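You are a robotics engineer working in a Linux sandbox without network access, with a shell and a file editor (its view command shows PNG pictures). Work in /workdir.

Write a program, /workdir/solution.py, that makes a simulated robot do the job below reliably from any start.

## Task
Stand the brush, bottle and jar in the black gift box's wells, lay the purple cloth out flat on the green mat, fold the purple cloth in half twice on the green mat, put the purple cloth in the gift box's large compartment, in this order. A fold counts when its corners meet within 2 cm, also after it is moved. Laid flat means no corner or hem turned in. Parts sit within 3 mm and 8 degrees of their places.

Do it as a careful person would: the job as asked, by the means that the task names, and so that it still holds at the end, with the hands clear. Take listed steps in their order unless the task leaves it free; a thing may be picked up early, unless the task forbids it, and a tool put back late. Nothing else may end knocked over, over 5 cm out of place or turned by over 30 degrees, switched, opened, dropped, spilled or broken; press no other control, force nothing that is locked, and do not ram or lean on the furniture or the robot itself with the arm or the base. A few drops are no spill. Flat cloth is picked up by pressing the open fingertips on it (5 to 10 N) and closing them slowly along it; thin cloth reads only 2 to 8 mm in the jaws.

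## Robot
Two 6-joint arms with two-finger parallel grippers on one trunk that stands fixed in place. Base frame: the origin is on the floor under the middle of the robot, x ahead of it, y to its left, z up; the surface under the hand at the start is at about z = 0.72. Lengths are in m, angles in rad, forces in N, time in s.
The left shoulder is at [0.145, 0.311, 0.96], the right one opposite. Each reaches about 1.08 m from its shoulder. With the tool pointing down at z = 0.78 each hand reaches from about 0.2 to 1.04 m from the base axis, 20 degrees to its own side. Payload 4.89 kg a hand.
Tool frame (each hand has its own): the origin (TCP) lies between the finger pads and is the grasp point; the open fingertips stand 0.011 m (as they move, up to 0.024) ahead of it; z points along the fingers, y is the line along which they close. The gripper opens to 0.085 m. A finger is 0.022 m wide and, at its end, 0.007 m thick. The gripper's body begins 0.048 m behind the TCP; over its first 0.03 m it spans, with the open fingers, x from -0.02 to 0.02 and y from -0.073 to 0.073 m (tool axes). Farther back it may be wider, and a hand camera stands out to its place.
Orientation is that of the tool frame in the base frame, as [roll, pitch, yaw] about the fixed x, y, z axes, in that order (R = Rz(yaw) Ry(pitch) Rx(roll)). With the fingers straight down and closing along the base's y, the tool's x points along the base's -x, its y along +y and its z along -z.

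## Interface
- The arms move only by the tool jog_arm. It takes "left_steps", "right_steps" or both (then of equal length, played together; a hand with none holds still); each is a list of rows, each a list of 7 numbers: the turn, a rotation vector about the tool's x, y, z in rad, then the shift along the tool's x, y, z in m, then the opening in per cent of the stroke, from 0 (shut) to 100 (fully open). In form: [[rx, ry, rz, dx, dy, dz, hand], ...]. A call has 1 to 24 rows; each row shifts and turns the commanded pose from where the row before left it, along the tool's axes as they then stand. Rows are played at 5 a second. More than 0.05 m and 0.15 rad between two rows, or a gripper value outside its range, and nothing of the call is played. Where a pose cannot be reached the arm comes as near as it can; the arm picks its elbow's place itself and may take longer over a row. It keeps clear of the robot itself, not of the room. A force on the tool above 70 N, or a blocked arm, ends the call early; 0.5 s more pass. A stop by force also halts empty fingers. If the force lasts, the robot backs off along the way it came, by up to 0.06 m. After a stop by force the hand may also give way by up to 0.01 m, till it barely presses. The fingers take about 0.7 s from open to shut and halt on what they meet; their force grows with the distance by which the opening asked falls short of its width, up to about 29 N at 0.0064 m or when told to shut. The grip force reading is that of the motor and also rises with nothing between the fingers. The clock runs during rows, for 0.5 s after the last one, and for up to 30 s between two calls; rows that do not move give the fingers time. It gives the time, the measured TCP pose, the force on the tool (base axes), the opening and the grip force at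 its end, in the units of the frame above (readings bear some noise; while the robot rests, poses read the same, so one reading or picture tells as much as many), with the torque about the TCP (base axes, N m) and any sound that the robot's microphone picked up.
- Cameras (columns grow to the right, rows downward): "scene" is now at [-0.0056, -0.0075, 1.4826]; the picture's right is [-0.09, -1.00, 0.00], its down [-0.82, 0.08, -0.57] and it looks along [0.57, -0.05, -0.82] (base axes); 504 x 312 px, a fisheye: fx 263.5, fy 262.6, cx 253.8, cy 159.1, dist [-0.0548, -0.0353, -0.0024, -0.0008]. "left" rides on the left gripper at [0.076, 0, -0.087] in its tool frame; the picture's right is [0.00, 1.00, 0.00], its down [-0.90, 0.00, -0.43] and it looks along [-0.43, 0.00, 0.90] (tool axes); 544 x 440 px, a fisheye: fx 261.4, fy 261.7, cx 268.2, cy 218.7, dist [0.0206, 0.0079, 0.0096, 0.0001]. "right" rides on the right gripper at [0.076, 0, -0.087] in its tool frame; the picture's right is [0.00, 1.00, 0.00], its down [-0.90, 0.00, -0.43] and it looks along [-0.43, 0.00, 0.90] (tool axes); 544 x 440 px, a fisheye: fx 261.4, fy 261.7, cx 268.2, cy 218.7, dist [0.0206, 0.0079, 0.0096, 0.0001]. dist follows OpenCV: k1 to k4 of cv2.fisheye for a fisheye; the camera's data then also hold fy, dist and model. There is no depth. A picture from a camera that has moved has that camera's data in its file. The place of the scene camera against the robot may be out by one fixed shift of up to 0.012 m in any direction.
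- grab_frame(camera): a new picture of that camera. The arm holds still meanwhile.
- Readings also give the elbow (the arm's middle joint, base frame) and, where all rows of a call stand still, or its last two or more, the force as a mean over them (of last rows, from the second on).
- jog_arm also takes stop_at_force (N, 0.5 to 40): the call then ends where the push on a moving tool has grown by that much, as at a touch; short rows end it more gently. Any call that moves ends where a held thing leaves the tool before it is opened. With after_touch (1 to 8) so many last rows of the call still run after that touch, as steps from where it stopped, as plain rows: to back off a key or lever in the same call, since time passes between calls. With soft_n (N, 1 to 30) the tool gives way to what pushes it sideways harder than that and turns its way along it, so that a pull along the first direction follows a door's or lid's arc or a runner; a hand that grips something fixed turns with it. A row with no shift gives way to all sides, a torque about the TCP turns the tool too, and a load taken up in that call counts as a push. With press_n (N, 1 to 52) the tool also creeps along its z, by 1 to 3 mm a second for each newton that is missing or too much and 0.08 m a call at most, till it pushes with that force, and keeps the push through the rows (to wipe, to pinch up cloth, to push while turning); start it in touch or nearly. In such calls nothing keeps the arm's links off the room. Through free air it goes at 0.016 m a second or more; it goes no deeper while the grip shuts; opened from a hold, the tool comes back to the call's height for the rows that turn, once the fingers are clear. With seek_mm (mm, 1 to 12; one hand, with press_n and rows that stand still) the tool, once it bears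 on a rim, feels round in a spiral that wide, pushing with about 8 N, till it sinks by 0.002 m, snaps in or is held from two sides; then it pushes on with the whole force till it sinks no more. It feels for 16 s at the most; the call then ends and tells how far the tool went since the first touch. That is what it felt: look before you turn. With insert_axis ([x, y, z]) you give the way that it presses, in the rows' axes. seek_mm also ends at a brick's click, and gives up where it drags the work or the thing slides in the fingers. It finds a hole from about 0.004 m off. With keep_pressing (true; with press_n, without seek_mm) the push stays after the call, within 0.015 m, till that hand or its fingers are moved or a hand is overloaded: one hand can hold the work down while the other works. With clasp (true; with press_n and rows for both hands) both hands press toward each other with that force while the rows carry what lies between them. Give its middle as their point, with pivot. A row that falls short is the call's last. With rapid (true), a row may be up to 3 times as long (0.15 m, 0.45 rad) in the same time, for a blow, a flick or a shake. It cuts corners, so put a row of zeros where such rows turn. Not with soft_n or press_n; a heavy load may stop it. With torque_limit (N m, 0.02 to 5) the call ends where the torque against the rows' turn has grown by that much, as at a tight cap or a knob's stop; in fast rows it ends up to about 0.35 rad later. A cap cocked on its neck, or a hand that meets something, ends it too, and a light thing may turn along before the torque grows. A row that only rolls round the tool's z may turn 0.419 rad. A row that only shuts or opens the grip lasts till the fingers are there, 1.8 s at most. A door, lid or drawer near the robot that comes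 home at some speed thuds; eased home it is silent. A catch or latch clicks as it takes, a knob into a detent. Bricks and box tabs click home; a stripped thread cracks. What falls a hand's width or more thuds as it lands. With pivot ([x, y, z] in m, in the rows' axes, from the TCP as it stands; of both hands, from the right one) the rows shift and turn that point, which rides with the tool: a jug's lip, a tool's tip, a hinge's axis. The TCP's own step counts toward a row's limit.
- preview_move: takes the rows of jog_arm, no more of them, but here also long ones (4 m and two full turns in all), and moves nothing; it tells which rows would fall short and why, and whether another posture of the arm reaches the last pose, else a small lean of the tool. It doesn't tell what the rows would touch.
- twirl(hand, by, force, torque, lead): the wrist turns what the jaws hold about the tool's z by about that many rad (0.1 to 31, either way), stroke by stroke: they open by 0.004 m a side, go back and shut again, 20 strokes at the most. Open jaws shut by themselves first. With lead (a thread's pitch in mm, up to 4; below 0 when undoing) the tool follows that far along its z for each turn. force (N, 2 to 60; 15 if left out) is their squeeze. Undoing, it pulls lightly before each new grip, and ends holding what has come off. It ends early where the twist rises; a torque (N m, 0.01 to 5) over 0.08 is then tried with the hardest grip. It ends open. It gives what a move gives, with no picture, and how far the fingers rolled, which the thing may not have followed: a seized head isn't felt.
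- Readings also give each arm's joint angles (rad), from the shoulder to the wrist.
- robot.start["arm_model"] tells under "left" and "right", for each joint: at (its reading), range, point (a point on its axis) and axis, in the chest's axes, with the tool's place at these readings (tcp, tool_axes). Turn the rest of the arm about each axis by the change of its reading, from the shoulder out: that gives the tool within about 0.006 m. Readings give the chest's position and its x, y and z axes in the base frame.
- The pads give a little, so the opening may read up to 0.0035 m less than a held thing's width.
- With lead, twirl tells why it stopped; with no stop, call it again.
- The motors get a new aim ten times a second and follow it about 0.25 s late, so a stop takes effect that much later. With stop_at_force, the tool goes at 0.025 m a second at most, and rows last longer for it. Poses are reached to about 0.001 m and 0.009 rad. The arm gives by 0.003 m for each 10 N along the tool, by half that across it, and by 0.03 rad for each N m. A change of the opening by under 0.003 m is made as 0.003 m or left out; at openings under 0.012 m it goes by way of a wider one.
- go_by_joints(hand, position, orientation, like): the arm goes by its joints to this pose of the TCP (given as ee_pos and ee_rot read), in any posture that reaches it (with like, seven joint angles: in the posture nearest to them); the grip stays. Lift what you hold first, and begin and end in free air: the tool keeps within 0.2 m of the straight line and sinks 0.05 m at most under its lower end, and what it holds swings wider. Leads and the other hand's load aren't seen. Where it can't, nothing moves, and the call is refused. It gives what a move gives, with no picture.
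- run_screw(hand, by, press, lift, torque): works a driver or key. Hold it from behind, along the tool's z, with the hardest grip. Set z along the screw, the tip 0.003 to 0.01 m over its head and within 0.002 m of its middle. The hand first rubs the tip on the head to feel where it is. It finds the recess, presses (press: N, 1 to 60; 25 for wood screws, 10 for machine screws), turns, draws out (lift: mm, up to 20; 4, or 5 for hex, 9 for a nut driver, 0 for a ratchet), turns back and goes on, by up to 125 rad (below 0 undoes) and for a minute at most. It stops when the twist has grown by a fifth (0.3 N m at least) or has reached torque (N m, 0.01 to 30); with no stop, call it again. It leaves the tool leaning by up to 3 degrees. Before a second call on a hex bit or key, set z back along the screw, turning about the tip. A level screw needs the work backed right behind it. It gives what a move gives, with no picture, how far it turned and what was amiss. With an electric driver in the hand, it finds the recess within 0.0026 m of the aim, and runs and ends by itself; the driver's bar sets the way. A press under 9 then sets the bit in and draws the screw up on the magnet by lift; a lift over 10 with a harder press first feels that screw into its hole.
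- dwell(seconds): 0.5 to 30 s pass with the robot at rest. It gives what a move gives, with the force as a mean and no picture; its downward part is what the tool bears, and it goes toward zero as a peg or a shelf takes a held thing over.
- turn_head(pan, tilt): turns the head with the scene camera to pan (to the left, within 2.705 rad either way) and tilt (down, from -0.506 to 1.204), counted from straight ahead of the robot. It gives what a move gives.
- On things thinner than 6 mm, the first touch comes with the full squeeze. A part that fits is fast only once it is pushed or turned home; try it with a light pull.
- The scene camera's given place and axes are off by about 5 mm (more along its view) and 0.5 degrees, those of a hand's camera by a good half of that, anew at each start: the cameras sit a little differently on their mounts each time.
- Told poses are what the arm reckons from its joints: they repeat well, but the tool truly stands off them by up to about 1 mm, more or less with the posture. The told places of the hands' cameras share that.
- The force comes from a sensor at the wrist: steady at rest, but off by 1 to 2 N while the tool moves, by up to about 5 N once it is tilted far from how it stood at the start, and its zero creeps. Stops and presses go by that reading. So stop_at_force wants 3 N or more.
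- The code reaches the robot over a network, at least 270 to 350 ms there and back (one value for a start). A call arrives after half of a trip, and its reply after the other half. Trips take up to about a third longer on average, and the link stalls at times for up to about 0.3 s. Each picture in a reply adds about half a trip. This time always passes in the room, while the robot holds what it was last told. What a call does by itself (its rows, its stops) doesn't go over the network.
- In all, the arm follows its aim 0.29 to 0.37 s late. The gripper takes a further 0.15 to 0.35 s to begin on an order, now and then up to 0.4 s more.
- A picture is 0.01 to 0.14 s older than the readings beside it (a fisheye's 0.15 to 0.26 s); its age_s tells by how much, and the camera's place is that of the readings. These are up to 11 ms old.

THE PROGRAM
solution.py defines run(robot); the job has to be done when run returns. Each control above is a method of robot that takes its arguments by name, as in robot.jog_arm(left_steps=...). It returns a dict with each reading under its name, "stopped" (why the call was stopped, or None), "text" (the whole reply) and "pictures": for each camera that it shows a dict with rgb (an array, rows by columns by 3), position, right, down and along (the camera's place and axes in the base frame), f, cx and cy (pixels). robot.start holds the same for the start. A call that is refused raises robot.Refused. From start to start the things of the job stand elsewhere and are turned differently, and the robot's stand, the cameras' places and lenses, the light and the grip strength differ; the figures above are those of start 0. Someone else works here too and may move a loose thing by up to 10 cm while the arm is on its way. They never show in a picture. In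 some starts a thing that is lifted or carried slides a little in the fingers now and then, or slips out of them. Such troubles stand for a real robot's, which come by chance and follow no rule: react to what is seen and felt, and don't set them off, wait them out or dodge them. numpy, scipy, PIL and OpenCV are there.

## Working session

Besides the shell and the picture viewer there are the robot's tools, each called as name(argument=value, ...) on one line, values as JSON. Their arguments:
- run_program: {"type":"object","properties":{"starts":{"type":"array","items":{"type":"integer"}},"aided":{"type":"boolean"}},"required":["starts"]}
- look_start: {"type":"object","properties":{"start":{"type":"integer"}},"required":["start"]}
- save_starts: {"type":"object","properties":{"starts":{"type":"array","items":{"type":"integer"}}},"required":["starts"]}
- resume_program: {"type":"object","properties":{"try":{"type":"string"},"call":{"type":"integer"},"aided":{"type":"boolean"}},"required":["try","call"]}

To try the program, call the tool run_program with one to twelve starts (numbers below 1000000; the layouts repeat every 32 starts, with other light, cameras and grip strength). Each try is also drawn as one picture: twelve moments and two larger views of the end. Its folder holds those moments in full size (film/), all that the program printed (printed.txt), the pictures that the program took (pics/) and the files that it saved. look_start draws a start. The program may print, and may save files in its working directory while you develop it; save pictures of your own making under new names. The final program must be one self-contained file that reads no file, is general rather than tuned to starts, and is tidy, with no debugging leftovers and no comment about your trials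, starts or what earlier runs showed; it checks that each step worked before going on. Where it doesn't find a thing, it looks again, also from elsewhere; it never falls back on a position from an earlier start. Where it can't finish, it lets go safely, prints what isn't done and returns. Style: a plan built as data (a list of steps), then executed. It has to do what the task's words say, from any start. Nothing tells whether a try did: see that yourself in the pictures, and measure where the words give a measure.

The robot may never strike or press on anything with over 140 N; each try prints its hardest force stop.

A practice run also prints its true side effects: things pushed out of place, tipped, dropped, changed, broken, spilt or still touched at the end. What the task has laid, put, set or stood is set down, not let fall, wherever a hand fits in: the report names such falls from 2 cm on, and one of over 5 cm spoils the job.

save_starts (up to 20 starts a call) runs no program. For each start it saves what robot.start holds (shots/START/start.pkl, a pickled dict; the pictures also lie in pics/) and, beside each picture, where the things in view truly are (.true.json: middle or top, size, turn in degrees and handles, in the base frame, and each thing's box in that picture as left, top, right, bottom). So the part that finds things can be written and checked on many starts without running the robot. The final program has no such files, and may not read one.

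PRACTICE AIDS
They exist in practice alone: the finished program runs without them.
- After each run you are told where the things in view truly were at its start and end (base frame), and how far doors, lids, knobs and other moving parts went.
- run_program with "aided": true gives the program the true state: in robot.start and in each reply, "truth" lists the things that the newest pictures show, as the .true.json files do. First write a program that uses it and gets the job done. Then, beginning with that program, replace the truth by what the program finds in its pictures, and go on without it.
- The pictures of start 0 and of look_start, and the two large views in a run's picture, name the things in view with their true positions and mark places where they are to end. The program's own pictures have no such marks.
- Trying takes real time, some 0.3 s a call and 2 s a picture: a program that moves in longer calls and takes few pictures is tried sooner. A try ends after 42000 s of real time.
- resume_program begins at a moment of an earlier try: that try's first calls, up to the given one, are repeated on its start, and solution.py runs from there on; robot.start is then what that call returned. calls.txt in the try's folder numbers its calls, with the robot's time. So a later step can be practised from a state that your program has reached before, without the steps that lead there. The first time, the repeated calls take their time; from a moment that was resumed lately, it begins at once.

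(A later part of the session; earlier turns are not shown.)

```bash
cd /workdir && cat dev/room.py
```

```text
# ---------------------------------------------------------------- the workplace

def free_from(obstacles, middle, way, half):
    """How far the obstacles keep from an oblong round `middle`, with its first side along `way`."""
    return (np.abs((obstacles[:, :2] - middle) @ np.transpose([way, leftward(way)])) - half).max(1).min()


class Workplace:
    """What is known of the table, and the ways of looking at it."""

    HIGH = TABLE + 0.38      # over everything on and beside the table
    LOW = TABLE + 0.14       # over everything on the box's board
    HANDY = 0.55             # how far ahead of the robot both hands work best
    TABLE_END = 0.745        # from the mat's middle, past the box; tall furniture stands beyond

    def __init__(self, robot):
        self.arms = Arms(robot)
        self.mat = self.box = self.board = self.box_hand = None
        self.parts, self.filled = {}, set()
        self.dice = np.random.default_rng(0)

    def spot(self, out, along):
        """The place so far out from the mat's middle, and so far along toward the box."""
        return self.mat + out * self.out + along * self.to_box

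    def parking(self, hand):
        """Where a hand waits: high up before its shoulder, and well aside of the mat."""
        aside = self.arms.shoulder[hand][1]
        if self.box_hand:
            aside = max(aside, self.spot(self.middle, 0.5 if hand == self.box_hand else -0.45)[1], key=lambda y: y * aside)
        return pose((0.5, aside), self.HIGH + 0.08)

    def route(self, hand, q, aside):
        """A way to q over everything on the table; it rises and sinks so far `aside`, toward the arm's own side."""
        arms, now = self.arms, self.arms.pose(hand)
        z = max(q[2], self.HIGH if length(now[:2] - q[:2]) > 0.33 or now[2] > self.HIGH else self.LOW)
        if not aside:
            return [arms.drawn_in(hand, arms.raised(hand, z)), arms.drawn_in(hand, shifted(q, z=z - q[2])), q]
        side = np.array([0.0, np.copysign(aside, arms.shoulder[hand][1])])
        ends = [shifted(each, z=max(self.LOW - each[2], 0.0)) for each in (now, q)]
        first, last = (shifted(each, side * (each[2] < self.HIGH)) for each in ends)
        over = [arms.drawn_in(hand, shifted(each, z=max(z - each[2], 0.0))) for each in (first, last)]
        return [ends[0], first, *over, last, ends[1], q]

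    def best_routes(self, *choices):
        """The routes, to one of these choices of {hand: pose}, that keep the arms well apart with the least detour."""
        options = []
        for aside, poses in itertools.product((0.0, 0.12, 0.22), choices):
            routes = {hand: self.route(hand, q, aside) for hand, q in poses.items()}
            options.append((min(self.arms.least_gap(routes), 0.025) - 0.04 * aside, routes))
            if options[-1][0] > 0.02:
                break
        return max(options, key=lambda each: each[0])[1]

    def bring(self, poses, grip=None, staying=()):
        """Take hands to their poses, clear of each other; park any other that is not `staying`."""
        arms, parked = self.arms, {hand: self.parking(hand) for hand in HANDS if hand not in staying}
        parkers = {hand: q for hand, q in parked.items() if hand not in poses and length(arms.pose(hand) - q) > 0.03}
        if parkers and poses and arms.least_gap({hand: self.route(hand, q, 0.0) for hand, q in {**poses, **parkers}.items()}) < 0.03:
            arms.move(self.best_routes(parkers, parked), rest=2)
            parkers = {}
        if poses or parkers:
            arms.move(self.best_routes({**poses, **parkers}), None if grip is None else dict.fromkeys(poses, grip), rest=2)

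    def park(self):
        """Take both hands out of the way; one after the other where they hinder each other."""
        arms = self.arms
        try:
            return self.bring({})
        except Stuck:
            pass
        for aside in (0.22, 0.0, 0.12):
            for hand in sorted(HANDS, key=lambda hand: arms.place(hand)[0]):
                with contextlib.suppress(Trouble):
                    arms.move({hand: self.route(hand, self.parking(hand), aside)})

    def crowding(self, hand, q):
        """How deep the arm would come into the room beside the table, or into the other arm's, with the hand at q."""
        points = self.arms.links(hand, q)
        beyond = (points[:, :2] - self.mat) @ self.to_box - self.TABLE_END + 0.08
        return max(0.0, np.minimum(beyond, self.HIGH - points[:, 2]).max(), 0.38 - length(q[:2] - self.arms.shoulder[OTHER[hand]][:2]))

    def handiest(self, xy):
        """The hand that works at xy with the least strain."""
        def strain(hand):
            q = pose(xy, TABLE + 0.05)
            return self.arms.stretch(hand, q) + 1.5 * self.crowding(hand, self.arms.within_reach(hand, q))
        return min(HANDS, key=strain)

    def views_of(self, hand, xy, z, turns):
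        """Pictures with the hand above xy and its wrist turned several ways."""
        arms = self.arms
        ahead = arms.azimuth(hand, xy)
        turns = sorted(turns, reverse=bool(arms.pose(hand)[3] > ahead))
        views = []
        for turn in turns:
            self.bring({hand: pose(xy, z, ahead + turn)}, arms.grip[hand] if arms.squeeze(hand) > 3 else STROKE)
            views.append(arms.look(hand))
        return views

    def head_views(self, pans=(0.45, -0.45, 0.0), tilt=0.92):
        self.park()
        views = []
        for pan in pans:
            self.arms.call("turn_head", pan=pan, tilt=tilt)
            views.append(self.arms.look("scene"))
        return views

    def survey(self, attempt):
        """Find the mat, the box and its board with the head's camera."""
        views = self.head_views(np.array([0.45, -0.45, 0.0]) * (1 + 0.5 * attempt), 0.92 + 0.15 * (-1) ** attempt * attempt)
        corners = mat_corners(views)
        if corners is None:
            raise Trouble("the green mat is not in sight")
        self.mat = corners.mean(0)
        score, self.box = max((box_roughly(view, self.mat, 0.6) for view in views), key=lambda found: found[0])
        if score < 0.5:
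            raise Trouble("the gift box is not in sight")
        self.board = board_edge(views, self.box.place)
        ways = [unit(side) for side in corners - np.roll(corners, 1, 0)]
        self.to_box = max(ways, key=lambda way: way @ (self.box.place[:2] - self.mat))
        self.out = max(leftward(self.to_box), -leftward(self.to_box), key=lambda way: way[0])
        self.left = leftward(self.out)
        self.box_hand = "left" if self.to_box @ self.left > 0 else "right"
        self.middle = self.HANDY - self.mat @ self.out
        DBG.log("mat", self.mat, "out", self.out, "box", score, self.box.place)  # dbg

    def calibrate(self, attempt):
        """Measure how each hand's camera sits on its mount, and its colour cast, from views of the mat."""
        arms = self.arms
        for hand in HANDS:
            offset = self.mat - arms.shoulder[hand][:2]
            centre = self.mat - unit(offset) * np.clip(length(offset) - 0.65, -0.06, 0.12)
            arms.mount[hand], arms.tinge[hand], views = np.zeros(6), (0.0, 0.0), []
            for turn, aside, height in ((-2.0, 0.07, 0.28), (0.0, -0.07, 0.28), (2.0, 0.07, 0.28), (2.2, -0.05, 0.14),
                                        (0.7, 0.06, 0.14), (-0.7, -0.06, 0.14), (-2.2, 0.0, 0.14)):
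                xy = centre + aside * leftward(unit(offset))
                views += self.views_of(hand, xy, TABLE + height + 0.01 * attempt, [turn])
            error = mount_error(views, centre)
            DBG.log("mount", hand, error * 1000)  # dbg
            if length(error[:3]) > 0.016 or length(error[3:]) > 0.035:
                raise Trouble(f"the {hand} camera's views of the mat do not agree")
            arms.mount[hand], arms.tinge[hand] = error, colour_cast(views)
            DBG.log("tinge", np.round(arms.tinge[hand], 2))  # dbg

    def spot_box(self, hand, attempt):
        """Roughly where the box has gone, as seen from high above it or else by the head."""
        views = self.head_views() if attempt % 2 else self.views_of(hand, self.box.place[:2], self.HIGH, [0.75 * attempt])
        score, box = max((box_roughly(view, self.box.place, 0.17) for view in views), key=lambda found: found[0])
        DBG.log("spot box", score, box.place)  # dbg
        return box if score > 0.4 else self.box

    def find_box(self, hand):
        """Measure where the box stands now, looking wider for it if it has gone from its place."""
        guess = self.box
        for attempt in range(4):
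            views = self.views_of(hand, guess((0.09, 0.0, 0.0))[:2], self.LOW + 0.01, (-1.57, 0.0, 1.57))
            box, share = box_nearby(views, guess, self.filled)
            DBG.box(box, share)  # dbg
            if share > 0.55 and length(box.place - guess.place) < 0.03:
                for part in PARTS:
                    if part.well in self.filled:
                        self.parts[part.name] = box * self.box.inverse() * self.parts[part.name]
                self.box = box
                return views
            guess = box if share > 0.55 else self.spot_box(hand, attempt)
        raise Trouble("the gift box could not be measured")

    def find_part(self, part):
        """Find roughly where a part is, with ever wider looks."""
        known = self.parts.get(part.name)
        centre = self.box.place[:2] if known is None else known.place[:2]
        away = unit(centre - self.arms.shoulder[self.handiest(centre)][:2])
        for xy in (centre, centre + 0.15 * away, (centre + self.mat) / 2, centre - 0.15 * away):
            views = self.views_of(self.handiest(xy), xy, self.HIGH - 0.03, (-2.0, 0.0, 2.0))
            for each in PARTS:
                if each is part or each.name not in self.parts:
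                    frame, overlap = spot_part(each, views, xy, 0.42)
                    DBG.part("spot", each, frame, overlap)  # dbg
                    if overlap > 0.45:
                        self.parts[each.name] = frame
                    elif each is part:
                        self.parts.pop(part.name, None)
            if part.name in self.parts:
                return
        raise Trouble(f"the {part.name} is not in sight")

    def measure_part(self, part, hand):
        """Measure a part from close by; False if it is not near where it was last seen."""
        for _ in range(3):
            xy = self.parts[part.name](UP * part.height / 2)[:2]
            views = self.views_of(hand, xy, self.LOW, (-1.57, 0.0, 1.57))
            frame, overlap = spot_part(part, views, xy, 0.14)
            if overlap > 0.45:
                frame, overlap = part_closely(part, views, frame, (1.5, 0.8))
            DBG.part("measure", part, frame, overlap)  # dbg
            if overlap <= 0.45:
                return False
            self.parts[part.name] = frame
            if length(frame(UP * part.height / 2)[:2] - xy) < 0.025 and overlap > 0.58:
                return True
        return False

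    def floor(self, xy):
        """How far above the table the fingertips would come to bear at xy."""
        inside = (np.abs(self.box.inverse()(at_height(xy, TABLE))[:2]) < BOX[:2] / 2).all()
        return self.box(COMPARTMENT)[2] - TABLE if inside else 0.0

    def obstacles(self, but=None):
        """Points on the box, the parts and the board; for work on a part, without that part and the board."""
        rim = oblong(BOX[:2] - BOX_WALL, 0.004)[0]
        clouds = [self.box(at_height(rim, z)) for z in (BOX[2], BOX[2] - 0.012)] + [self.board] * (but is None)
        for part in PARTS:
            if part is not but and part.name in self.parts:
                points = np.vstack([piece.points for piece in part.pieces])
                if not part.round:
                    points = at_height(oblong((part.width, 0.1), 0.005)[0], part.height)
                clouds.append(self.parts[part.name](points))
        return np.vstack(clouds)

    def within_mat(self, points):
        """How far the points keep within the mat's edges."""
        return (MAT / 2 - np.abs((points - self.mat) @ np.transpose([self.out, self.to_box]))).min()
```

```bash
cd /workdir && cat t/fh.py && python t/fh.py 022 | cut -c1-200 | head -120
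```

```text
import sys,re,glob,ast
import numpy as np
# for every flatten: which own corner each 'taut' hand held (distance), then corner heights at next rough
for run in sys.argv[1:]:
  for d in sorted(glob.glob(f'/workdir/runs/{run}_start*'),key=lambda r:int(r.split('start')[1])):
    L=open(d+'/log.txt').read().splitlines(); out=[]; lead=1; last=None
    for i,l in enumerate(L):
        r=l[7:].strip() if len(l)>7 else ''
        k=re.match(r'(heap|kite|hem|rough|flat) v (\d+) open ([\d.]+).*dg \[ *(\d+) +(\d+)\] (.*)',r)
        m=re.match(r'best hem .*array\(\[ *([-\d.]+)',r)
        if m: nxt=np.sign(float(m[1]))
        if k:
            c=np.array(ast.literal_eval(k[6]))
            if last in('kite','hem') and float(k[3])>0.8:
                o=np.argsort(-lead*c[:,0]); s=['%s%d'%('*' if j in o[:2] else '',c[j,2]) for j in range(4)]
                out.append('[%s]'%' '.join(s))
            if k[1]=='kite': lead=1
            if k[1]=='hem': lead=nxt
            if k[1] in('heap','kite','hem'): out.append(k[1][0].upper() if k[1]!='heap' else 'P')
            last=k[1]
        elif r.startswith('span'): out.append(str(int(float(r.split()[2])*1000)))
        elif r.startswith('FOLDED1'): break
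    print(run,d.split('start')[1],' '.join(out))
022 32 P K 207 P K 222 H 331 P K 195 P K 323 H 230 [5 *3 *1 1] H 210 [5 *6 *1 1]
022 37 P K 197 [1 1 *1 *3]
022 38 P K 250 H 228 [*3 1 3 *2]
022 40 P K 266 H 208 [*1 6 6 *18] P K 168 H 197 [1 14 *8 *4]
022 41 P K 273 H 292 H 233 [1 6 *2 *13]
022 43 P K 282 H 247 [5 7 *5 *2] H 208 [*6 11 13 *4]
022 44 P K 288 H 209 [20 *10 *1 4] H 221 [*1 9 1 *1]
022 46 P K 276 H 298 P K 192 H 231 [12 1 *1 *2] H 213 [*6 1 1 *4] H K 181 P K 174 [*1 1 1 *6] H 217
022 47 P K 248 H 225 [*28 2 1 *1] H 222 [4 *3 *1 3]
022 49 P K 279 H 191 H 220 [3 1 *1 *1] H 206 [*1 *3 6 1] H 213 [1 4 *4 *1]
022 53 P K 257 H 204 [16 *3 *2 30]
022 83 P K 216 H 230 [2 *1 *1 4] H 221 [2 *1 *1 3]
```

```bash
cd /workdir && for r in 019 020 021 022; do for d in runs/${r}_start*; do grep -H " flat v\|FOLDED" $d/log.txt | sed 's/runs\///; s/\/log.txt//' | cut -c1-215; done; done | grep -A1 " flat v" | grep -v "^--" | sed 's/open True//; s/sides//' | head -120
```

```text
019_start0: 369.3 flat v 34 open 0.98 top 10  [294 294 283 292] dg [407 416] [[-148, -103, 1], [-149, 191, 1], [145, 179, 3], [144, -104, 5]]
019_start0: 409.4 flat v 37 open 0.96 top 15  [274 291 280 289] dg [394 408] [[-151, -86, 1], [-147, 188, 1], [144, 175, 4], [137, -105, 4]]
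019_start0: 501.9 FOLDED1 [(4, [-2, 4, 1]), (4, [-3, -2, 1])]
019_start20: 371.4 flat v 39 open 1.0 top 16  [291 292 290 291] dg [416 407] [[-166, 104, 1], [-174, -187, 8], [118, -201, 1], [124, 89, 16]]
019_start20: 454.6 FOLDED1 [(9, [-1, 5, -8]), (3, [2, 2, -1])]
019_start23: 527.0 flat v 45 open 1.0 top 8  [293 292 297 293] dg [416 415] [[-202, 143, 2], [-198, -150, 2], [94, -149, 3], [91, 148, 2]]
019_start23: 640.2 FOLDED1 [(8, [-6, 0, 6]), (4, [-4, 0, 2])]
019_start3: 361.5 flat v 40 open 0.98 top 7  [291 288 293 293] dg [417 407] [[-198, 119, 1], [-186, -172, 1], [102, -171, 1], [95, 122, 1]]
019_start3: 456.9 FOLDED1 [(17, [-17, -3, 0]), (4, [-2, 3, 0])]
019_start31: 329.8 flat v 36 open 0.99 top 8  [293 292 291 296] dg [421 407] [[-115, 115, 1], [177, 99, 6], [172, -193, 4], [-119, -181, 2]]
019_start31: 412.5 FOLDED1 [(8, [-4, 7, 1]), (14, [-4, 7, 11])]
019_start4: 366.7 flat v 38 open 0.97 top 12  [290 295 282 291] dg [414 405] [[184, -109, 1], [-105, -100, 4], [-97, 195, 3], [185, 182, 6]]
019_start4: 451.4 FOLDED1 [(10, [4, -7, -5]), (8, [8, 0, -3])]
019_start9: 530.8 flat v 43 open 0.98 top 12  [293 293 293 292] dg [419 409] [[188, -162, 5], [190, 131, 5], [-103, 139, 1], [-104, -154, 2]]
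019_start9: 618.7 FOLDED1 [(11, [1, -8, -7]), (5, [2, -3, -3])]
020_start33: 816.9 flat v 74 open 0.99 top 10  [286 291 292 290] dg [412 408] [[96, -110, 4], [103, 176, 9], [-187, 189, 3], [-194, -103, 3]]
020_start33: 869.1 FOLDED1 [(4, [0, -3, 2]), (6, [1, -4, 5])]
020_start35: 803.3 flat v 86 open 1.0 top 7  [291 293 278 280] dg [415 392] [[122, -131, 3], [120, 160, 4], [-173, 161, 1], [-158, -117, 1]]
020_start35: 859.7 FOLDED1 [(7, [-5, -3, 3]), (20, [12, -16, 2])]
020_start36: 545.4 flat v 64 open 0.99 top 12  [293 294 295 285] dg [414 411] [[177, -138, 1], [-111, -192, 1], [-164, 97, 2], [127, 143, 2]]
020_start36: 600.4 FOLDED1 [(4, [-1, 4, 2]), (8, [-5, 6, 0])]
020_start39: 505.3 flat v 64 open 1.0 top 10  [294 297 289 291] dg [419 409] [[167, 143, 8], [-126, 156, 1], [-142, -140, 4], [147, -148, 4]]
020_start39: 555.8 FOLDED1 [(11, [4, 9, -4]), (6, [4, 4, -3])]
020_start42: 657.1 flat v 73 open 0.98 top 10  [292 289 288 294] dg [417 405] [[135, -129, 1], [130, 163, 10], [-159, 167, 3], [-159, -121, 2]]
020_start42: 708.9 FOLDED1 [(8, [-5, -5, 4]), (4, [-1, -2, 3])]
020_start45: 574.7 flat v 72 open 0.99 top 12  [295 289 291 295] dg [415 412] [[-119, 138, 1], [176, 130, 3], [171, -159, 12], [-120, -157, 3]]
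020_start45: 622.0 FOLDED1 [(6, [6, -2, -1]), (15, [5, 1, -14])]
020_start50: 586.5 flat v 65 open 0.97 top 15  [291 286 290 291] dg [414 404] [[-122, 145, 1], [-129, -146, 2], [156, -162, 15], [168, 128, 6]]
020_start50: 642.5 FOLDED1 [(6, [1, -6, 0]), (16, [6, -2, -15])]
020_start57: 822.7 flat v 78 open 0.96 top 14  [287 291 291 280] dg [406 407] [[127, -160, 14], [126, 127, 4], [-165, 121, 1], [-153, -170, 8]]
020_start57: 883.4 FOLDED1 [(11, [6, -1, -9]), (7, [1, -6, -4])]
020_start63: 591.3 flat v 68 open 1.0 top 9  [294 295 295 293] dg [421 411] [[-145, 110, 1], [-146, -185, 1], [148, -192, 1], [148, 103, 5]]
020_start63: 641.4 FOLDED1 [(5, [-1, 4, 1]), (11, [-5, 8, 6])]
021_start34: 553.6 flat v 63 open 0.97 top 13  [289 289 289 291] dg [410 409] [[114, 195, 6], [-175, 183, 6], [-165, -106, 11], [124, -96, 2]]
021_start34: 616.1 FOLDED1 [(9, [6, -5, -4]), (9, [0, -3, -9])]
021_start69: 626.0 flat v 76 open 0.99 top 9  [290 286 292 294] dg [410 412] [[-206, 164, 4], [84, 175, 1], [98, -111, 3], [-193, -130, 4]]
021_start69: 686.4 FOLDED1 [(7, [1, 3, -6]), (1, [0, 0, -1])]
021_start70: 908.9 flat v 102 open 1.0 top 7  [292 297 296 297] dg [419 417] [[-125, 107, 1], [167, 111, 1], [175, -186, 2], [-121, -190, 2]]
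021_start70: 968.4 FOLDED1 [(3, [-3, -1, 1]), (4, [0, 4, 2])]
021_start72: 638.6 flat v 67 open 1.0 top 11  [289 290 292 297] dg [414 412] [[-186, -109, 1], [103, -104, 8], [105, 186, 3], [-187, 188, 1]]
021_start72: 711.7 FOLDED1 [(3, [-1, 1, 3]), (11, [-2, 6, 9])]
021_start75: 825.9 flat v 85 open 0.98 top 9  [295 295 291 296] dg [418 414] [[107, 187, 8], [-188, 185, 4], [-187, -110, 3], [104, -109, 1]]
021_start75: 885.6 FOLDED1 [(11, [5, -10, 0]), (4, [0, -2, -4])]
021_start76: 720.4 flat v 69 open 0.99 top 14  [293 289 291 295] dg [417 409] [[-148, 168, 8], [145, 167, 9], [152, -122, 8], [-139, -127, 2]]
021_start76: 781.8 FOLDED1 [(10, [4, -8, -4]), (13, [2, -3, -12])]
021_start78: 619.4 flat v 79 open 0.98 top 11  [293 282 295 297] dg [411 414] [[185, -108, 6], [-104, -153, 2], [-154, 124, 8], [135, 185, 3]]
021_start78: 687.5 FOLDED1 [(9, [1, 1, 9]), (12, [-8, 4, 8])]
021_start79: 809.2 flat v 103 open 0.96 top 11  [292 285 286 287] dg [406 407] [[114, 124, 2], [-177, 107, 6], [-159, -177, 1], [127, -163, 4]]
021_start79: 866.5 flat v 109 open 0.93 top 12  [287 277 288 275] dg [400 397] [[108, 117, 3], [-178, 93, 6], [-157, -183, 1], [130, -157, 3]]
021_start79: 926.1 flat v 113 open 0.99 top 8  [294 296 295 288] dg [416 414] [[124, 144, 2], [-169, 123, 6], [-146, -172, 1], [148, -143, 5]]
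021_start79: 946.1 flat v 114 open 0.99 top 8  [294 296 295 288] dg [416 414] [[124, 144, 2], [-169, 123, 6], [-146, -172, 1], [148, -143, 5]]
021_start79:1003.7 FOLDED1 [(14, [5, -10, -7]), (25, [-24, -9, 0])]
021_start81: 612.7 flat v 68 open 0.97 top 18  [292 284 290 294] dg [411 410] [[127, -95, 4], [104, 196, 7], [-179, 179, 3], [-167, -111, 2]]
021_start81: 676.4 FOLDED1 [(7, [-3, -5, 4]), (5, [-3, -2, 4])]
021_start84: 573.1 flat v 71 open 1.0 top 7  [292 293 295 295] dg [420 411] [[-177, 98, 3], [-173, -194, 2], [121, -199, 1], [118, 96, 5]]
021_start84: 634.6 FOLDED1 [(8, [1, 6, -5]), (5, [3, 4, -1])]
022_start37: 596.9 flat v 75 open 0.98 top 7  [296 291 281 295] dg [412 411] [[-182, 182, 1], [-175, -114, 1], [116, -102, 1], [113, 179, 7]]
022_start37: 666.0 FOLDED1 [(5, [-1, 4, -2]), (4, [-3, -1, -2])]
022_start38: 583.2 flat v 67 open 0.99 top 9  [288 291 292 293] dg [418 405] [[-134, 94, 3], [154, 90, 1], [162, -201, 3], [-130, -199, 2]]
022_start38: 648.1 FOLDED1 [(6, [0, 5, -4]), (33, [33, 0, -1])]
022_start40: 770.7 flat v 74 open 0.98 top 14  [285 288 287 287] dg [411 400] [[91, -129, 1], [106, 155, 14], [-181, 179, 7], [-195, -108, 6]]
022_start40: 842.0 FOLDED1 [(1, [-1, 0, 1]), (11, [3, -7, 8])]
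022_start41: 581.6 flat v 71 open 0.97 top 14  [286 295 292 287] dg [419 401] [[-121, -167, 1], [-118, 119, 5], [177, 128, 2], [166, -164, 14]]
022_start41: 644.6 FOLDED1 [(10, [5, -8, 2]), (27, [4, -20, 18])]
022_start43: 644.9 flat v 66 open 0.96 top 13  [280 289 291 284] dg [404 405] [[99, 185, 5], [-181, 189, 13], [-188, -100, 9], [103, -99, 4]]
022_start43: 717.8 FOLDED1 [(5, [1, -2, -5]), (22, [13, -14, -10])]
022_start44: 588.4 flat v 67 open 0.99 top 9  [293 290 287 296] dg [417 407] [[182, -150, 1], [-111, -145, 9], [-113, 145, 1], [174, 146, 1]]
022_start44: 648.9 FOLDED1 [(10, [-1, -9, -3]), (2, [-2, -1, -1])]
022_start47: 611.3 flat v 70 open 0.98 top 12  [286 294 292 286] dg [408 411] [[-176, -169, 4], [110, -171, 4], [109, 123, 1], [-183, 117, 3]]
022_start47: 680.9 FOLDED1 [(10, [2, -4, 9]), (7, [-1, 3, 6])]
022_start53: 578.5 flat v 72 open 0.95 top 24  [285 291 285 283] dg [413 395] [[173, -138, 8], [-112, -139, 4], [-121, 152, 2], [163, 144, 24]]
022_start53: 635.4 FOLDED1 [(10, [-1, 8, 6]), (9, [-4, 6, 6])]
022_start83: 849.6 flat v 91 open 1.0 top 8  [292 294 294 289] dg [416 411] [[93, -146, 2], [-199, -149, 4], [-204, 145, 1], [90, 143, 4]]
022_start83: 870.0 flat v 92 open 1.0 top 8  [292 294 294 289] dg [416 411] [[93, -146, 2], [-199, -149, 4], [-204, 145, 1], [90, 143, 4]]
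022_start83: 937.5 FOLDED1 [(10, [4, -9, 1]), (19, [-12, -14, 2])]
```

```bash
cd /workdir && for r in 021 022; do for d in runs/${r}_start*; do echo "== $d"; awk '/STEP fold the purple cloth in half again/{p=1} /STEP lay/{p=0} p' $d/log.txt | grep "reaches\|FOLDED2\|pinched \|hanging\|carried\| shut\|pinched3" | sed 's/np.float64//g; s/ v [0-9]*//' | cut -c8-190 | sed 's/  */ /g' | grep -v "shut" ; done; done | head -170
```

```text
== runs/021_start34
 pinched [0.0031, 0.0035] [[-128, 66, -17], [125, 77, -17], [111, 87, -6], [-118, 73, -13]]
 reaches [120. 126. 123. 121.]
 hanging [0.0031, 0.0035] [[0, 58, -135], [0, 64, -137], [16, 85, -117], [-12, 71, -118]]
 carried [0.0031, 0.0035] [[-134, 58, -5], [-131, 55, -6], [-107, 82, -5], [-121, 69, -1]]
FOLDED2 36 [[-12, -8, 2], [-7, -11, 1], [16, 15, 4], [2, 3, 7]]
FOLDED2 36 [[-11, -8, 2], [-7, -11, 1], [17, 15, 4], [2, 3, 6]]
 pinched3 [0.0027] [[-131, 53, -19], [-126, 51, -20], [-103, 76, -18], [-117, 65, -15]]
 hanging3 [0.0027] [[-1, 49, -140], [1, 44, -140], [29, 65, -122], [-7, 56, -124]]
 carried3 [0.0027] [[-139, 46, -5], [-137, 36, -4], [-120, 64, -4], [-124, 57, -1]]
FOLDED2 33 [[-9, -5, 16], [-8, -15, 17], [10, 13, 17], [7, 6, 19]]
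FOLDED2 33 [[-9, -5, 16], [-8, -15, 17], [10, 13, 17], [7, 6, 19]]
== runs/021_start64
== runs/021_start69
 pinched [0.0039, 0.0057] [[117, 74, -18], [-113, 74, -10], [-112, 73, -9], [114, 75, -12]]
 reaches [118. 115. 116. 115.]
 pinched [0.0039, 0.0065] [[115, 76, -15], [-114, 72, -7], [-115, 70, -6], [112, 76, -9]]
 reaches [118. 115. 117. 115.]
 hanging [0.0039, 0.0065] [[-8, 74, -122], [-19, 70, -117], [-25, 67, -116], [-2, 72, -118]]
 carried [0.0039, 0.0065] [[-117, 77, -5], [-116, 74, 6], [-118, 72, 7], [-109, 78, -7]]
FOLDED2 18 [[-3, 1, 3], [-1, -1, 15], [-2, -4, 15], [6, 4, 1]]
FOLDED2 15 [[-2, 1, 4], [-3, -1, 10], [-2, -3, 12], [7, 3, 1]]
 pinched3 [0.0083] [[-122, 75, -17], [-122, 73, -10], [-115, 73, -12], [-114, 78, -20]]
 hanging3 [0.0023] [[9, 43, -159], [-2, 41, -157], [-9, 67, -113], [20, 50, -143]]
 carried3 [0.0029] [[-135, 54, 3], [-134, 54, 5], [-95, 78, 5], [-116, 51, -8]]
FOLDED2 50 [[-16, -6, 23], [-15, -5, 25], [27, 19, 28], [4, -7, 13]]
FOLDED2 50 [[-16, -6, 23], [-15, -5, 25], [27, 19, 28], [4, -7, 13]]
== runs/021_start70
 pinched [0.0032, 0.0041] [[129, 75, -20], [-125, 75, -19], [-132, 75, -21], [131, 73, -21]]
 reaches [131. 128. 130. 131.]
 hanging [0.0032, 0.0041] [[3, 79, -130], [-6, 65, -131], [-3, 62, -140], [0, 69, -140]]
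 carried [0.0032, 0.0052] [[-120, 74, -9], [-131, 66, -3], [-136, 65, -7], [-133, 62, -9]]
FOLDED2 17 [[9, 6, 1], [0, -1, 7], [-5, -2, 4], [-3, -4, 1]]
FOLDED2 17 [[9, 6, 1], [0, -1, 7], [-5, -2, 3], [-3, -4, 1]]
 pinched3 [0.0108] [[-111, 71, -19], [-118, 63, -13], [-124, 62, -16], [-124, 61, -19]]
 hanging3 [0.0108] [[21, 59, -139], [6, 46, -130], [16, 37, -136], [17, 36, -143]]
 carried3 [0.0108] [[-129, 66, -5], [-126, 57, -2], [-130, 54, -3], [-131, 47, -6]]
FOLDED2 19 [[0, 10, 15], [4, 1, 17], [-1, -2, 17], [-3, -9, 14]]
FOLDED2 19 [[0, 9, 15], [4, 2, 17], [-1, -2, 17], [-3, -9, 14]]
== runs/021_start72
 pinched [0.0047, 0.0043] [[116, 81, -10], [-129, 58, -8], [-143, 54, -18], [115, 81, -13]]
 reaches [129. 117. 120. 137.]
 pinched [0.0097, 0.0043] [[113, 86, -9], [-112, 77, -5], [-129, 75, -15], [117, 83, -13]]
 reaches [126. 119. 119. 127.]
 hanging [0.0097, 0.0043] [[5, 88, -115], [-23, 81, -109], [-16, 75, -132], [-3, 88, -114]]
 carried [0.0097, 0.0043] [[-106, 93, -6], [-112, 81, 9], [-129, 83, -5], [-114, 93, -5]]
FOLDED2 25 [[9, 6, 1], [3, -5, 16], [-14, -5, 2], [1, 5, 2]]
FOLDED2 26 [[10, 6, 1], [3, -5, 15], [-14, -5, 1], [1, 5, 3]]
 pinched3 [0.0036] [[-108, 76, -20], [-112, 65, -6], [-130, 62, -20], [-116, 75, -18]]
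 hanging3 [0.0036] [[19, 46, -137], [1, 60, -106], [-5, 57, -134], [14, 44, -135]]
 carried3 [0.004] [[-122, 64, -8], [-107, 70, 4], [-133, 62, -6], [-129, 65, -6]]
FOLDED2 33 [[-1, -1, 13], [20, 6, 25], [-10, -4, 16], [-8, -1, 16]]
FOLDED2 32 [[-1, -1, 13], [19, 5, 24], [-10, -3, 16], [-8, -1, 16]]
== runs/021_start73
== runs/021_start75
 pinched [0.0049, 0.0051] [[-127, 67, -17], [114, 77, -17], [116, 77, -12], [-113, 71, -17]]
 reaches [119. 118. 118. 119.]
 hanging [0.0049, 0.0049] [[2, 72, -121], [10, 72, -118], [15, 73, -119], [2, 78, -93]]
 carried [0.0057, 0.0057] [[-124, 73, -8], [-115, 71, -8], [-105, 79, -8], [-108, 78, -6]]
FOLDED2 20 [[-12, -2, 1], [-2, -4, 1], [8, 4, 1], [6, 2, 3]]
FOLDED2 20 [[-11, -2, 1], [-2, -4, 1], [8, 4, 1], [6, 2, 3]]
 pinched3 [0.0076] [[-131, 72, -20], [-121, 71, -20], [-112, 77, -20], [-111, 75, -17]]
 hanging3 [0.0032] [[-12, 67, -140], [30, 58, -136], [33, 48, -139], [-18, 79, -99]]
 carried3 [0.0041] [[-130, 63, -13], [-128, 52, -12], [-89, 45, -8], [-92, 88, -13]]
FOLDED2 52 [[-20, 1, 13], [-19, -11, 14], [21, -17, 17], [18, 27, 13]]
FOLDED2 53 [[-21, 1, 13], [-19, -10, 14], [21, -17, 16], [19, 26, 13]]
== runs/021_start76
 pinched [0.004, 0.0036] [[-130, 76, -21], [128, 72, -21], [127, 74, -10], [-111, 83, -19]]
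 reaches [135. 128. 131. 136.]
 hanging [0.004, 0.0036] [[-13, -69, -136], [-13, -68, -137], [-17, -80, -121], [15, -85, -117]]
 carried [0.004, 0.0036] [[-134, -69, -5], [-135, -67, -5], [-125, -76, 5], [-109, -82, -8]]
FOLDED2 31 [[-7, 5, 5], [-9, 7, 5], [0, -2, 15], [16, -9, 1]]
FOLDED2 31 [[-7, 5, 4], [-9, 7, 4], [0, -3, 10], [17, -9, 1]]
 pinched3 [0.0023] [[-136, -64, -17], [-138, -61, -16], [-128, -72, -11], [-113, -78, -20]]
 hanging3 [0.0023] [[-6, -71, -141], [-4, -62, -144], [-7, -69, -132], [21, -68, -136]]
 carried3 [0.0036] [[-137, -72, -6], [-141, -66, -6], [-132, -72, 0], [-128, -74, -11]]
FOLDED2 16 [[-3, -1, 18], [-6, 5, 17], [2, -1, 24], [7, -4, 13]]
FOLDED2 16 [[-3, 0, 18], [-6, 5, 17], [2, -1, 23], [7, -4, 13]]
== runs/021_start78
 pinched [0.0044, 0.0048] [[114, 92, -12], [-114, 84, -14], [-129, 77, -19], [128, 80, -19]]
 reaches [128. 127. 131. 126.]
 hanging [0.0044, 0.0048] [[-27, -88, -116], [37, -59, -113], [16, -71, -136], [-14, -69, -139]]
 carried [0.0044, 0.0048] [[-113, -96, -1], [-91, -71, -8], [-124, -81, -7], [-132, -75, -6]]
FOLDED2 41 [[1, -14, 10], [24, 9, 1], [-9, 0, 1], [-17, 5, 3]]
FOLDED2 41 [[0, -14, 8], [25, 9, 1], [-8, 0, 1], [-17, 5, 3]]
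 pinched3 [0.002] [[-97, -100, -19], [-95, -63, -19], [-130, -72, -17], [-136, -67, -17]]
 hanging3 [0.002] [[-59, -67, -100], [16, -20, -148], [72, -1, -228], [-26, 79, -230]]
 carried3 [0.002] [[-99, -94, 19], [-140, -26, -6], [-100, -5, -6], [-198, 66, 1]]
FOLDED2 188 [[36, -78, 38], [-7, -12, 13], [34, 11, 13], [-63, 79, 10]]
FOLDED2 204 [[40, -80, 39], [-6, -16, 13], [35, 8, 13], [-69, 88, 1]]
FOLDED2 204 [[40, -80, 39], [-6, -16, 13], [35, 8, 13], [-69, 88, 1]]
 pinched3 [0.002] [[-123, -81, 7], [-120, -4, -19], [-74, -7, -19], [-113, 101, -22]]
 hanging3 [0.002] [[-38, -14, -141], [1, -63, -163], [23, 31, -202], [-25, 27, -189]]
 carried3 [0.002] [[-144, -60, 20], [-137, -63, 8], [-185, 43, 3], [-177, 21, 36]]
FOLDED2 117 [[16, -45, 36], [23, -49, 24], [-22, 59, 16], [-17, 34, 54]]
FOLDED2 117 [[16, -45, 36], [23, -49, 24], [-22, 59, 16], [-17, 34, 54]]
FOLDED2 117 [[16, -45, 36], [23, -49, 24], [-22, 59, 16], [-17, 34, 54]]
 pinched3 [0.004] [[-39, -71, -7], [-40, -55, -4], [-126, 12, 1], [-83, -12, 39]]
 hanging3 [0.004] [[-34, -58, -31], [37, 24, -196], [-3, -40, -134], [-63, -9, -82]]
 carried3 [0.004] [[-16, -89, 5], [-134, 0, -10], [-129, -59, -4], [-96, -25, 11]]
FOLDED2 127 [[66, -33, 26], [-37, 39, 13], [-29, -20, 19], [1, 15, 32]]
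FOLDED2 127 [[66, -33, 26], [-37, 39, 13], [-29, -21, 17], [1, 15, 32]]
== runs/021_start79
 pinched [0.0048, 0.0036] [[-130, 70, -18], [130, 75, -18], [131, 61, -16], [-114, 77, -12]]
 reaches [128. 129. 131. 125.]
 hanging [0.0044, 0.0036] [[-7, 67, -138], [-5, 67, -139], [2, 57, -133], [-11, 72, -121]]
 carried [0.0036, 0.0036] [[-133, 75, -3], [-131, 73, -5], [-114, 76, -8], [-115, 81, 2]]
FOLDED2 19 [[-9, -1, 5], [-8, -3, 4], [10, 0, 1], [8, 5, 11]]
FOLDED2 20 [[-10, -1, 5], [-8, -3, 3], [10, -1, 1], [8, 5, 10]]
 pinched3 [0.0027] [[-130, 68, -16], [-128, 66, -17], [-112, 69, -20], [-111, 74, -9]]
 hanging3 [0.0027] [[3, 64, -135], [6, 69, -133], [12, 65, -131], [-9, 60, -118]]
 carried3 [0.0027] [[-129, 69, -3], [-124, 72, -4], [-122, 70, -7], [-117, 62, 0]]
FOLDED2 20 [[-7, -1, 16], [-4, 2, 16], [-1, 0, 13], [12, -2, 21]]
FOLDED2 20 [[-8, -1, 16], [-3, 2, 15], [0, 0, 13], [11, -2, 21]]
== runs/021_start81
 pinched [0.0052, 0.004] [[-116, 76, -13], [-113, 73, -18], [127, 61, -18], [117, 69, -14]]
 reaches [118. 116. 122. 121.]
 hanging [0.0052, 0.004] [[-25, 74, -116], [-13, 70, -119], [-2, 75, -121], [11, 78, -111]]
 carried [0.0052, 0.004] [[-115, 76, -3], [-107, 75, -7], [-103, 77, -7], [-85, 83, -7]]
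FOLDED2 36 [[-15, -3, 5], [-6, -2, 1], [1, -1, 1], [20, 6, 1]]
FOLDED2 35 [[-15, -3, 4], [-6, -3, 1], [2, 0, 1], [19, 5, 1]]
 pinched3 [0.0059] [[-120, 70, -13], [-114, 72, -19], [-107, 75, -19], [-90, 80, -19]]
 hanging3 [0.0036] [[-20, 75, -112], [2, 64, -127], [17, 63, -127], [30, 65, -116]]
 carried3 [0.0036] [[-118, 66, -1], [-120, 62, -6], [-117, 63, -7], [-102, 70, -7]]
FOLDED2 21 [[-3, 2, 20], [-6, -4, 14], [-4, -2, 13], [13, 4, 13]]
FOLDED2 21 [[-3, 2, 20], [-6, -4, 14], [-4, -2, 13], [13, 4, 13]]
== runs/021_start84
 pinched [0.0055, 0.0053] [[131, 75, -20], [126, 75, -15], [-133, 74, -19], [-130, 72, -20]]
 reaches [130. 130. 130. 133.]
 hanging [0.0053, 0.0053] [[3, 68, -142], [9, 68, -134], [-13, 72, -136], [-3, 64, -141]]
 carried [0.0055, 0.006] [[-131, 72, -8], [-122, 75, -8], [-135, 77, -6], [-135, 73, -7]]
FOLDED2 12 [[-2, -3, 1], [8, 1, 1], [-3, 3, 3], [-4, -2, 2]]
FOLDED2 13 [[-1, -3, 1], [8, 1, 1], [-3, 3, 2], [-4, -2, 2]]
 pinched3 [0.0035] [[-129, 68, -21], [-119, 71, -21], [-129, 73, -20], [-132, 68, -20]]
 hanging3 [0.0035] [[2, 66, -142], [6, 64, -138], [-18, 72, -136], [-4, 61, -141]]
 carried3 [0.0035] [[-134, 70, -4], [-133, 68, -6], [-137, 71, -2], [-137, 66, -4]]
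FOLDED2 14 [[-2, -1, 14], [0, -2, 13], [6, 7, 17], [-4, -4, 15]]
FOLDED2 14 [[-2, -1, 15], [0, -2, 13], [6, 7, 16], [-4, -4, 15]]
== runs/022_start32
== runs/022_start37
 pinched [0.0032, 0.0052] [[125, 80, -20], [117, 79, -18], [-129, 72, -17], [-131, 75, -20]]
 reaches [130. 132. 127. 129.]
 hanging [0.0032, 0.0052] [[-1, 69, -142], [3, 67, -132], [-9, 65, -132], [-4, 67, -141]]
 carried [0.0036, 0.0052] [[-134, 75, -8], [-118, 78, -8], [-130, 77, -3], [-134, 79, -7]]
FOLDED2 17 [[-5, -2, 1], [12, 1, 1], [-1, -1, 6], [-5, 1, 2]]
 pinched3 [0.0036] [[-131, 70, -18], [-115, 73, -18], [-128, 72, -13], [-132, 73, -17]]
 hanging3 [0.0032] [[4, 67, -145], [5, 58, -137], [-15, 63, -131], [-1, 63, -143]]
 carried3 [0.0036] [[-140, 63, -8], [-134, 49, -8], [-135, 59, -3], [-140, 61, -6]]
FOLDED2 16 [[-2, 5, 13], [3, -9, 13], [1, 1, 18], [-3, 3, 15]]
== runs/022_start38
 pinched [0.002, 0.0032] [[-119, 69, -21], [138, 43, -21], [130, 77, -21], [-115, 70, -17]]
 reaches [132. 120. 118. 133.]
 hanging [0.002, 0.0032] [[0, -42, -154], [-20, -31, -152], [-27, -78, -125], [15, -68, -124]]
 carried [0.002, 0.0032] [[-149, -40, -8], [-148, -30, -7], [-125, -80, -8], [-113, -72, -8]]
FOLDED2 56 [[-15, 16, 1], [-14, 26, 2], [8, -25, 1], [21, -17, 1]]
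 pinched3 [0.0032] [[-130, -50, -19], [-131, -40, -18], [-100, -87, -19], [-92, -79, -19]]
 hanging3 [0.0032] [[16, -47, -142], [-16, -23, -140], [-14, -72, -112], [24, -66, -118]]
 carried3 [0.0032] [[-135, -52, -6], [-135, -23, -5], [-109, -76, -5], [-112, -70, -7]]
FOLDED2 60 [[-12, 3, 14], [-12, 32, 15], [14, -21, 15], [11, -14, 13]]
== runs/022_start40
 pinched [0.0021, 0.0051] [[-130, 73, -19], [-131, 72, -20], [132, 78, -20], [124, 74, -12]]
 reaches [132. 134. 132. 134.]
 hanging [0.0021, 0.0051] [[-5, 69, -128], [1, 65, -136], [0, 70, -141], [14, 62, -130]]
 carried [0.0021, 0.0055] [[-129, 73, -1], [-137, 72, -4], [-139, 74, -6], [-128, 73, -6]]
FOLDED2 11 [[4, 0, 6], [-4, -1, 3], [-6, 2, 1], [5, 0, 1]]
 pinched3 [0.0032] [[-121, 73, -15], [-128, 71, -18], [-130, 74, -20], [-119, 72, -20]]
 hanging3 [0.0029] [[-12, 70, -130], [-7, 67, -135], [-7, 70, -139], [10, 61, -134]]
 carried3 [0.0036] [[-132, 73, -3], [-136, 72, -5], [-134, 78, -7], [-132, 64, -7]]
FOLDED2 14 [[2, 1, 17], [-2, 0, 15], [-1, 6, 13], [1, -8, 13]]
== runs/022_start41
```

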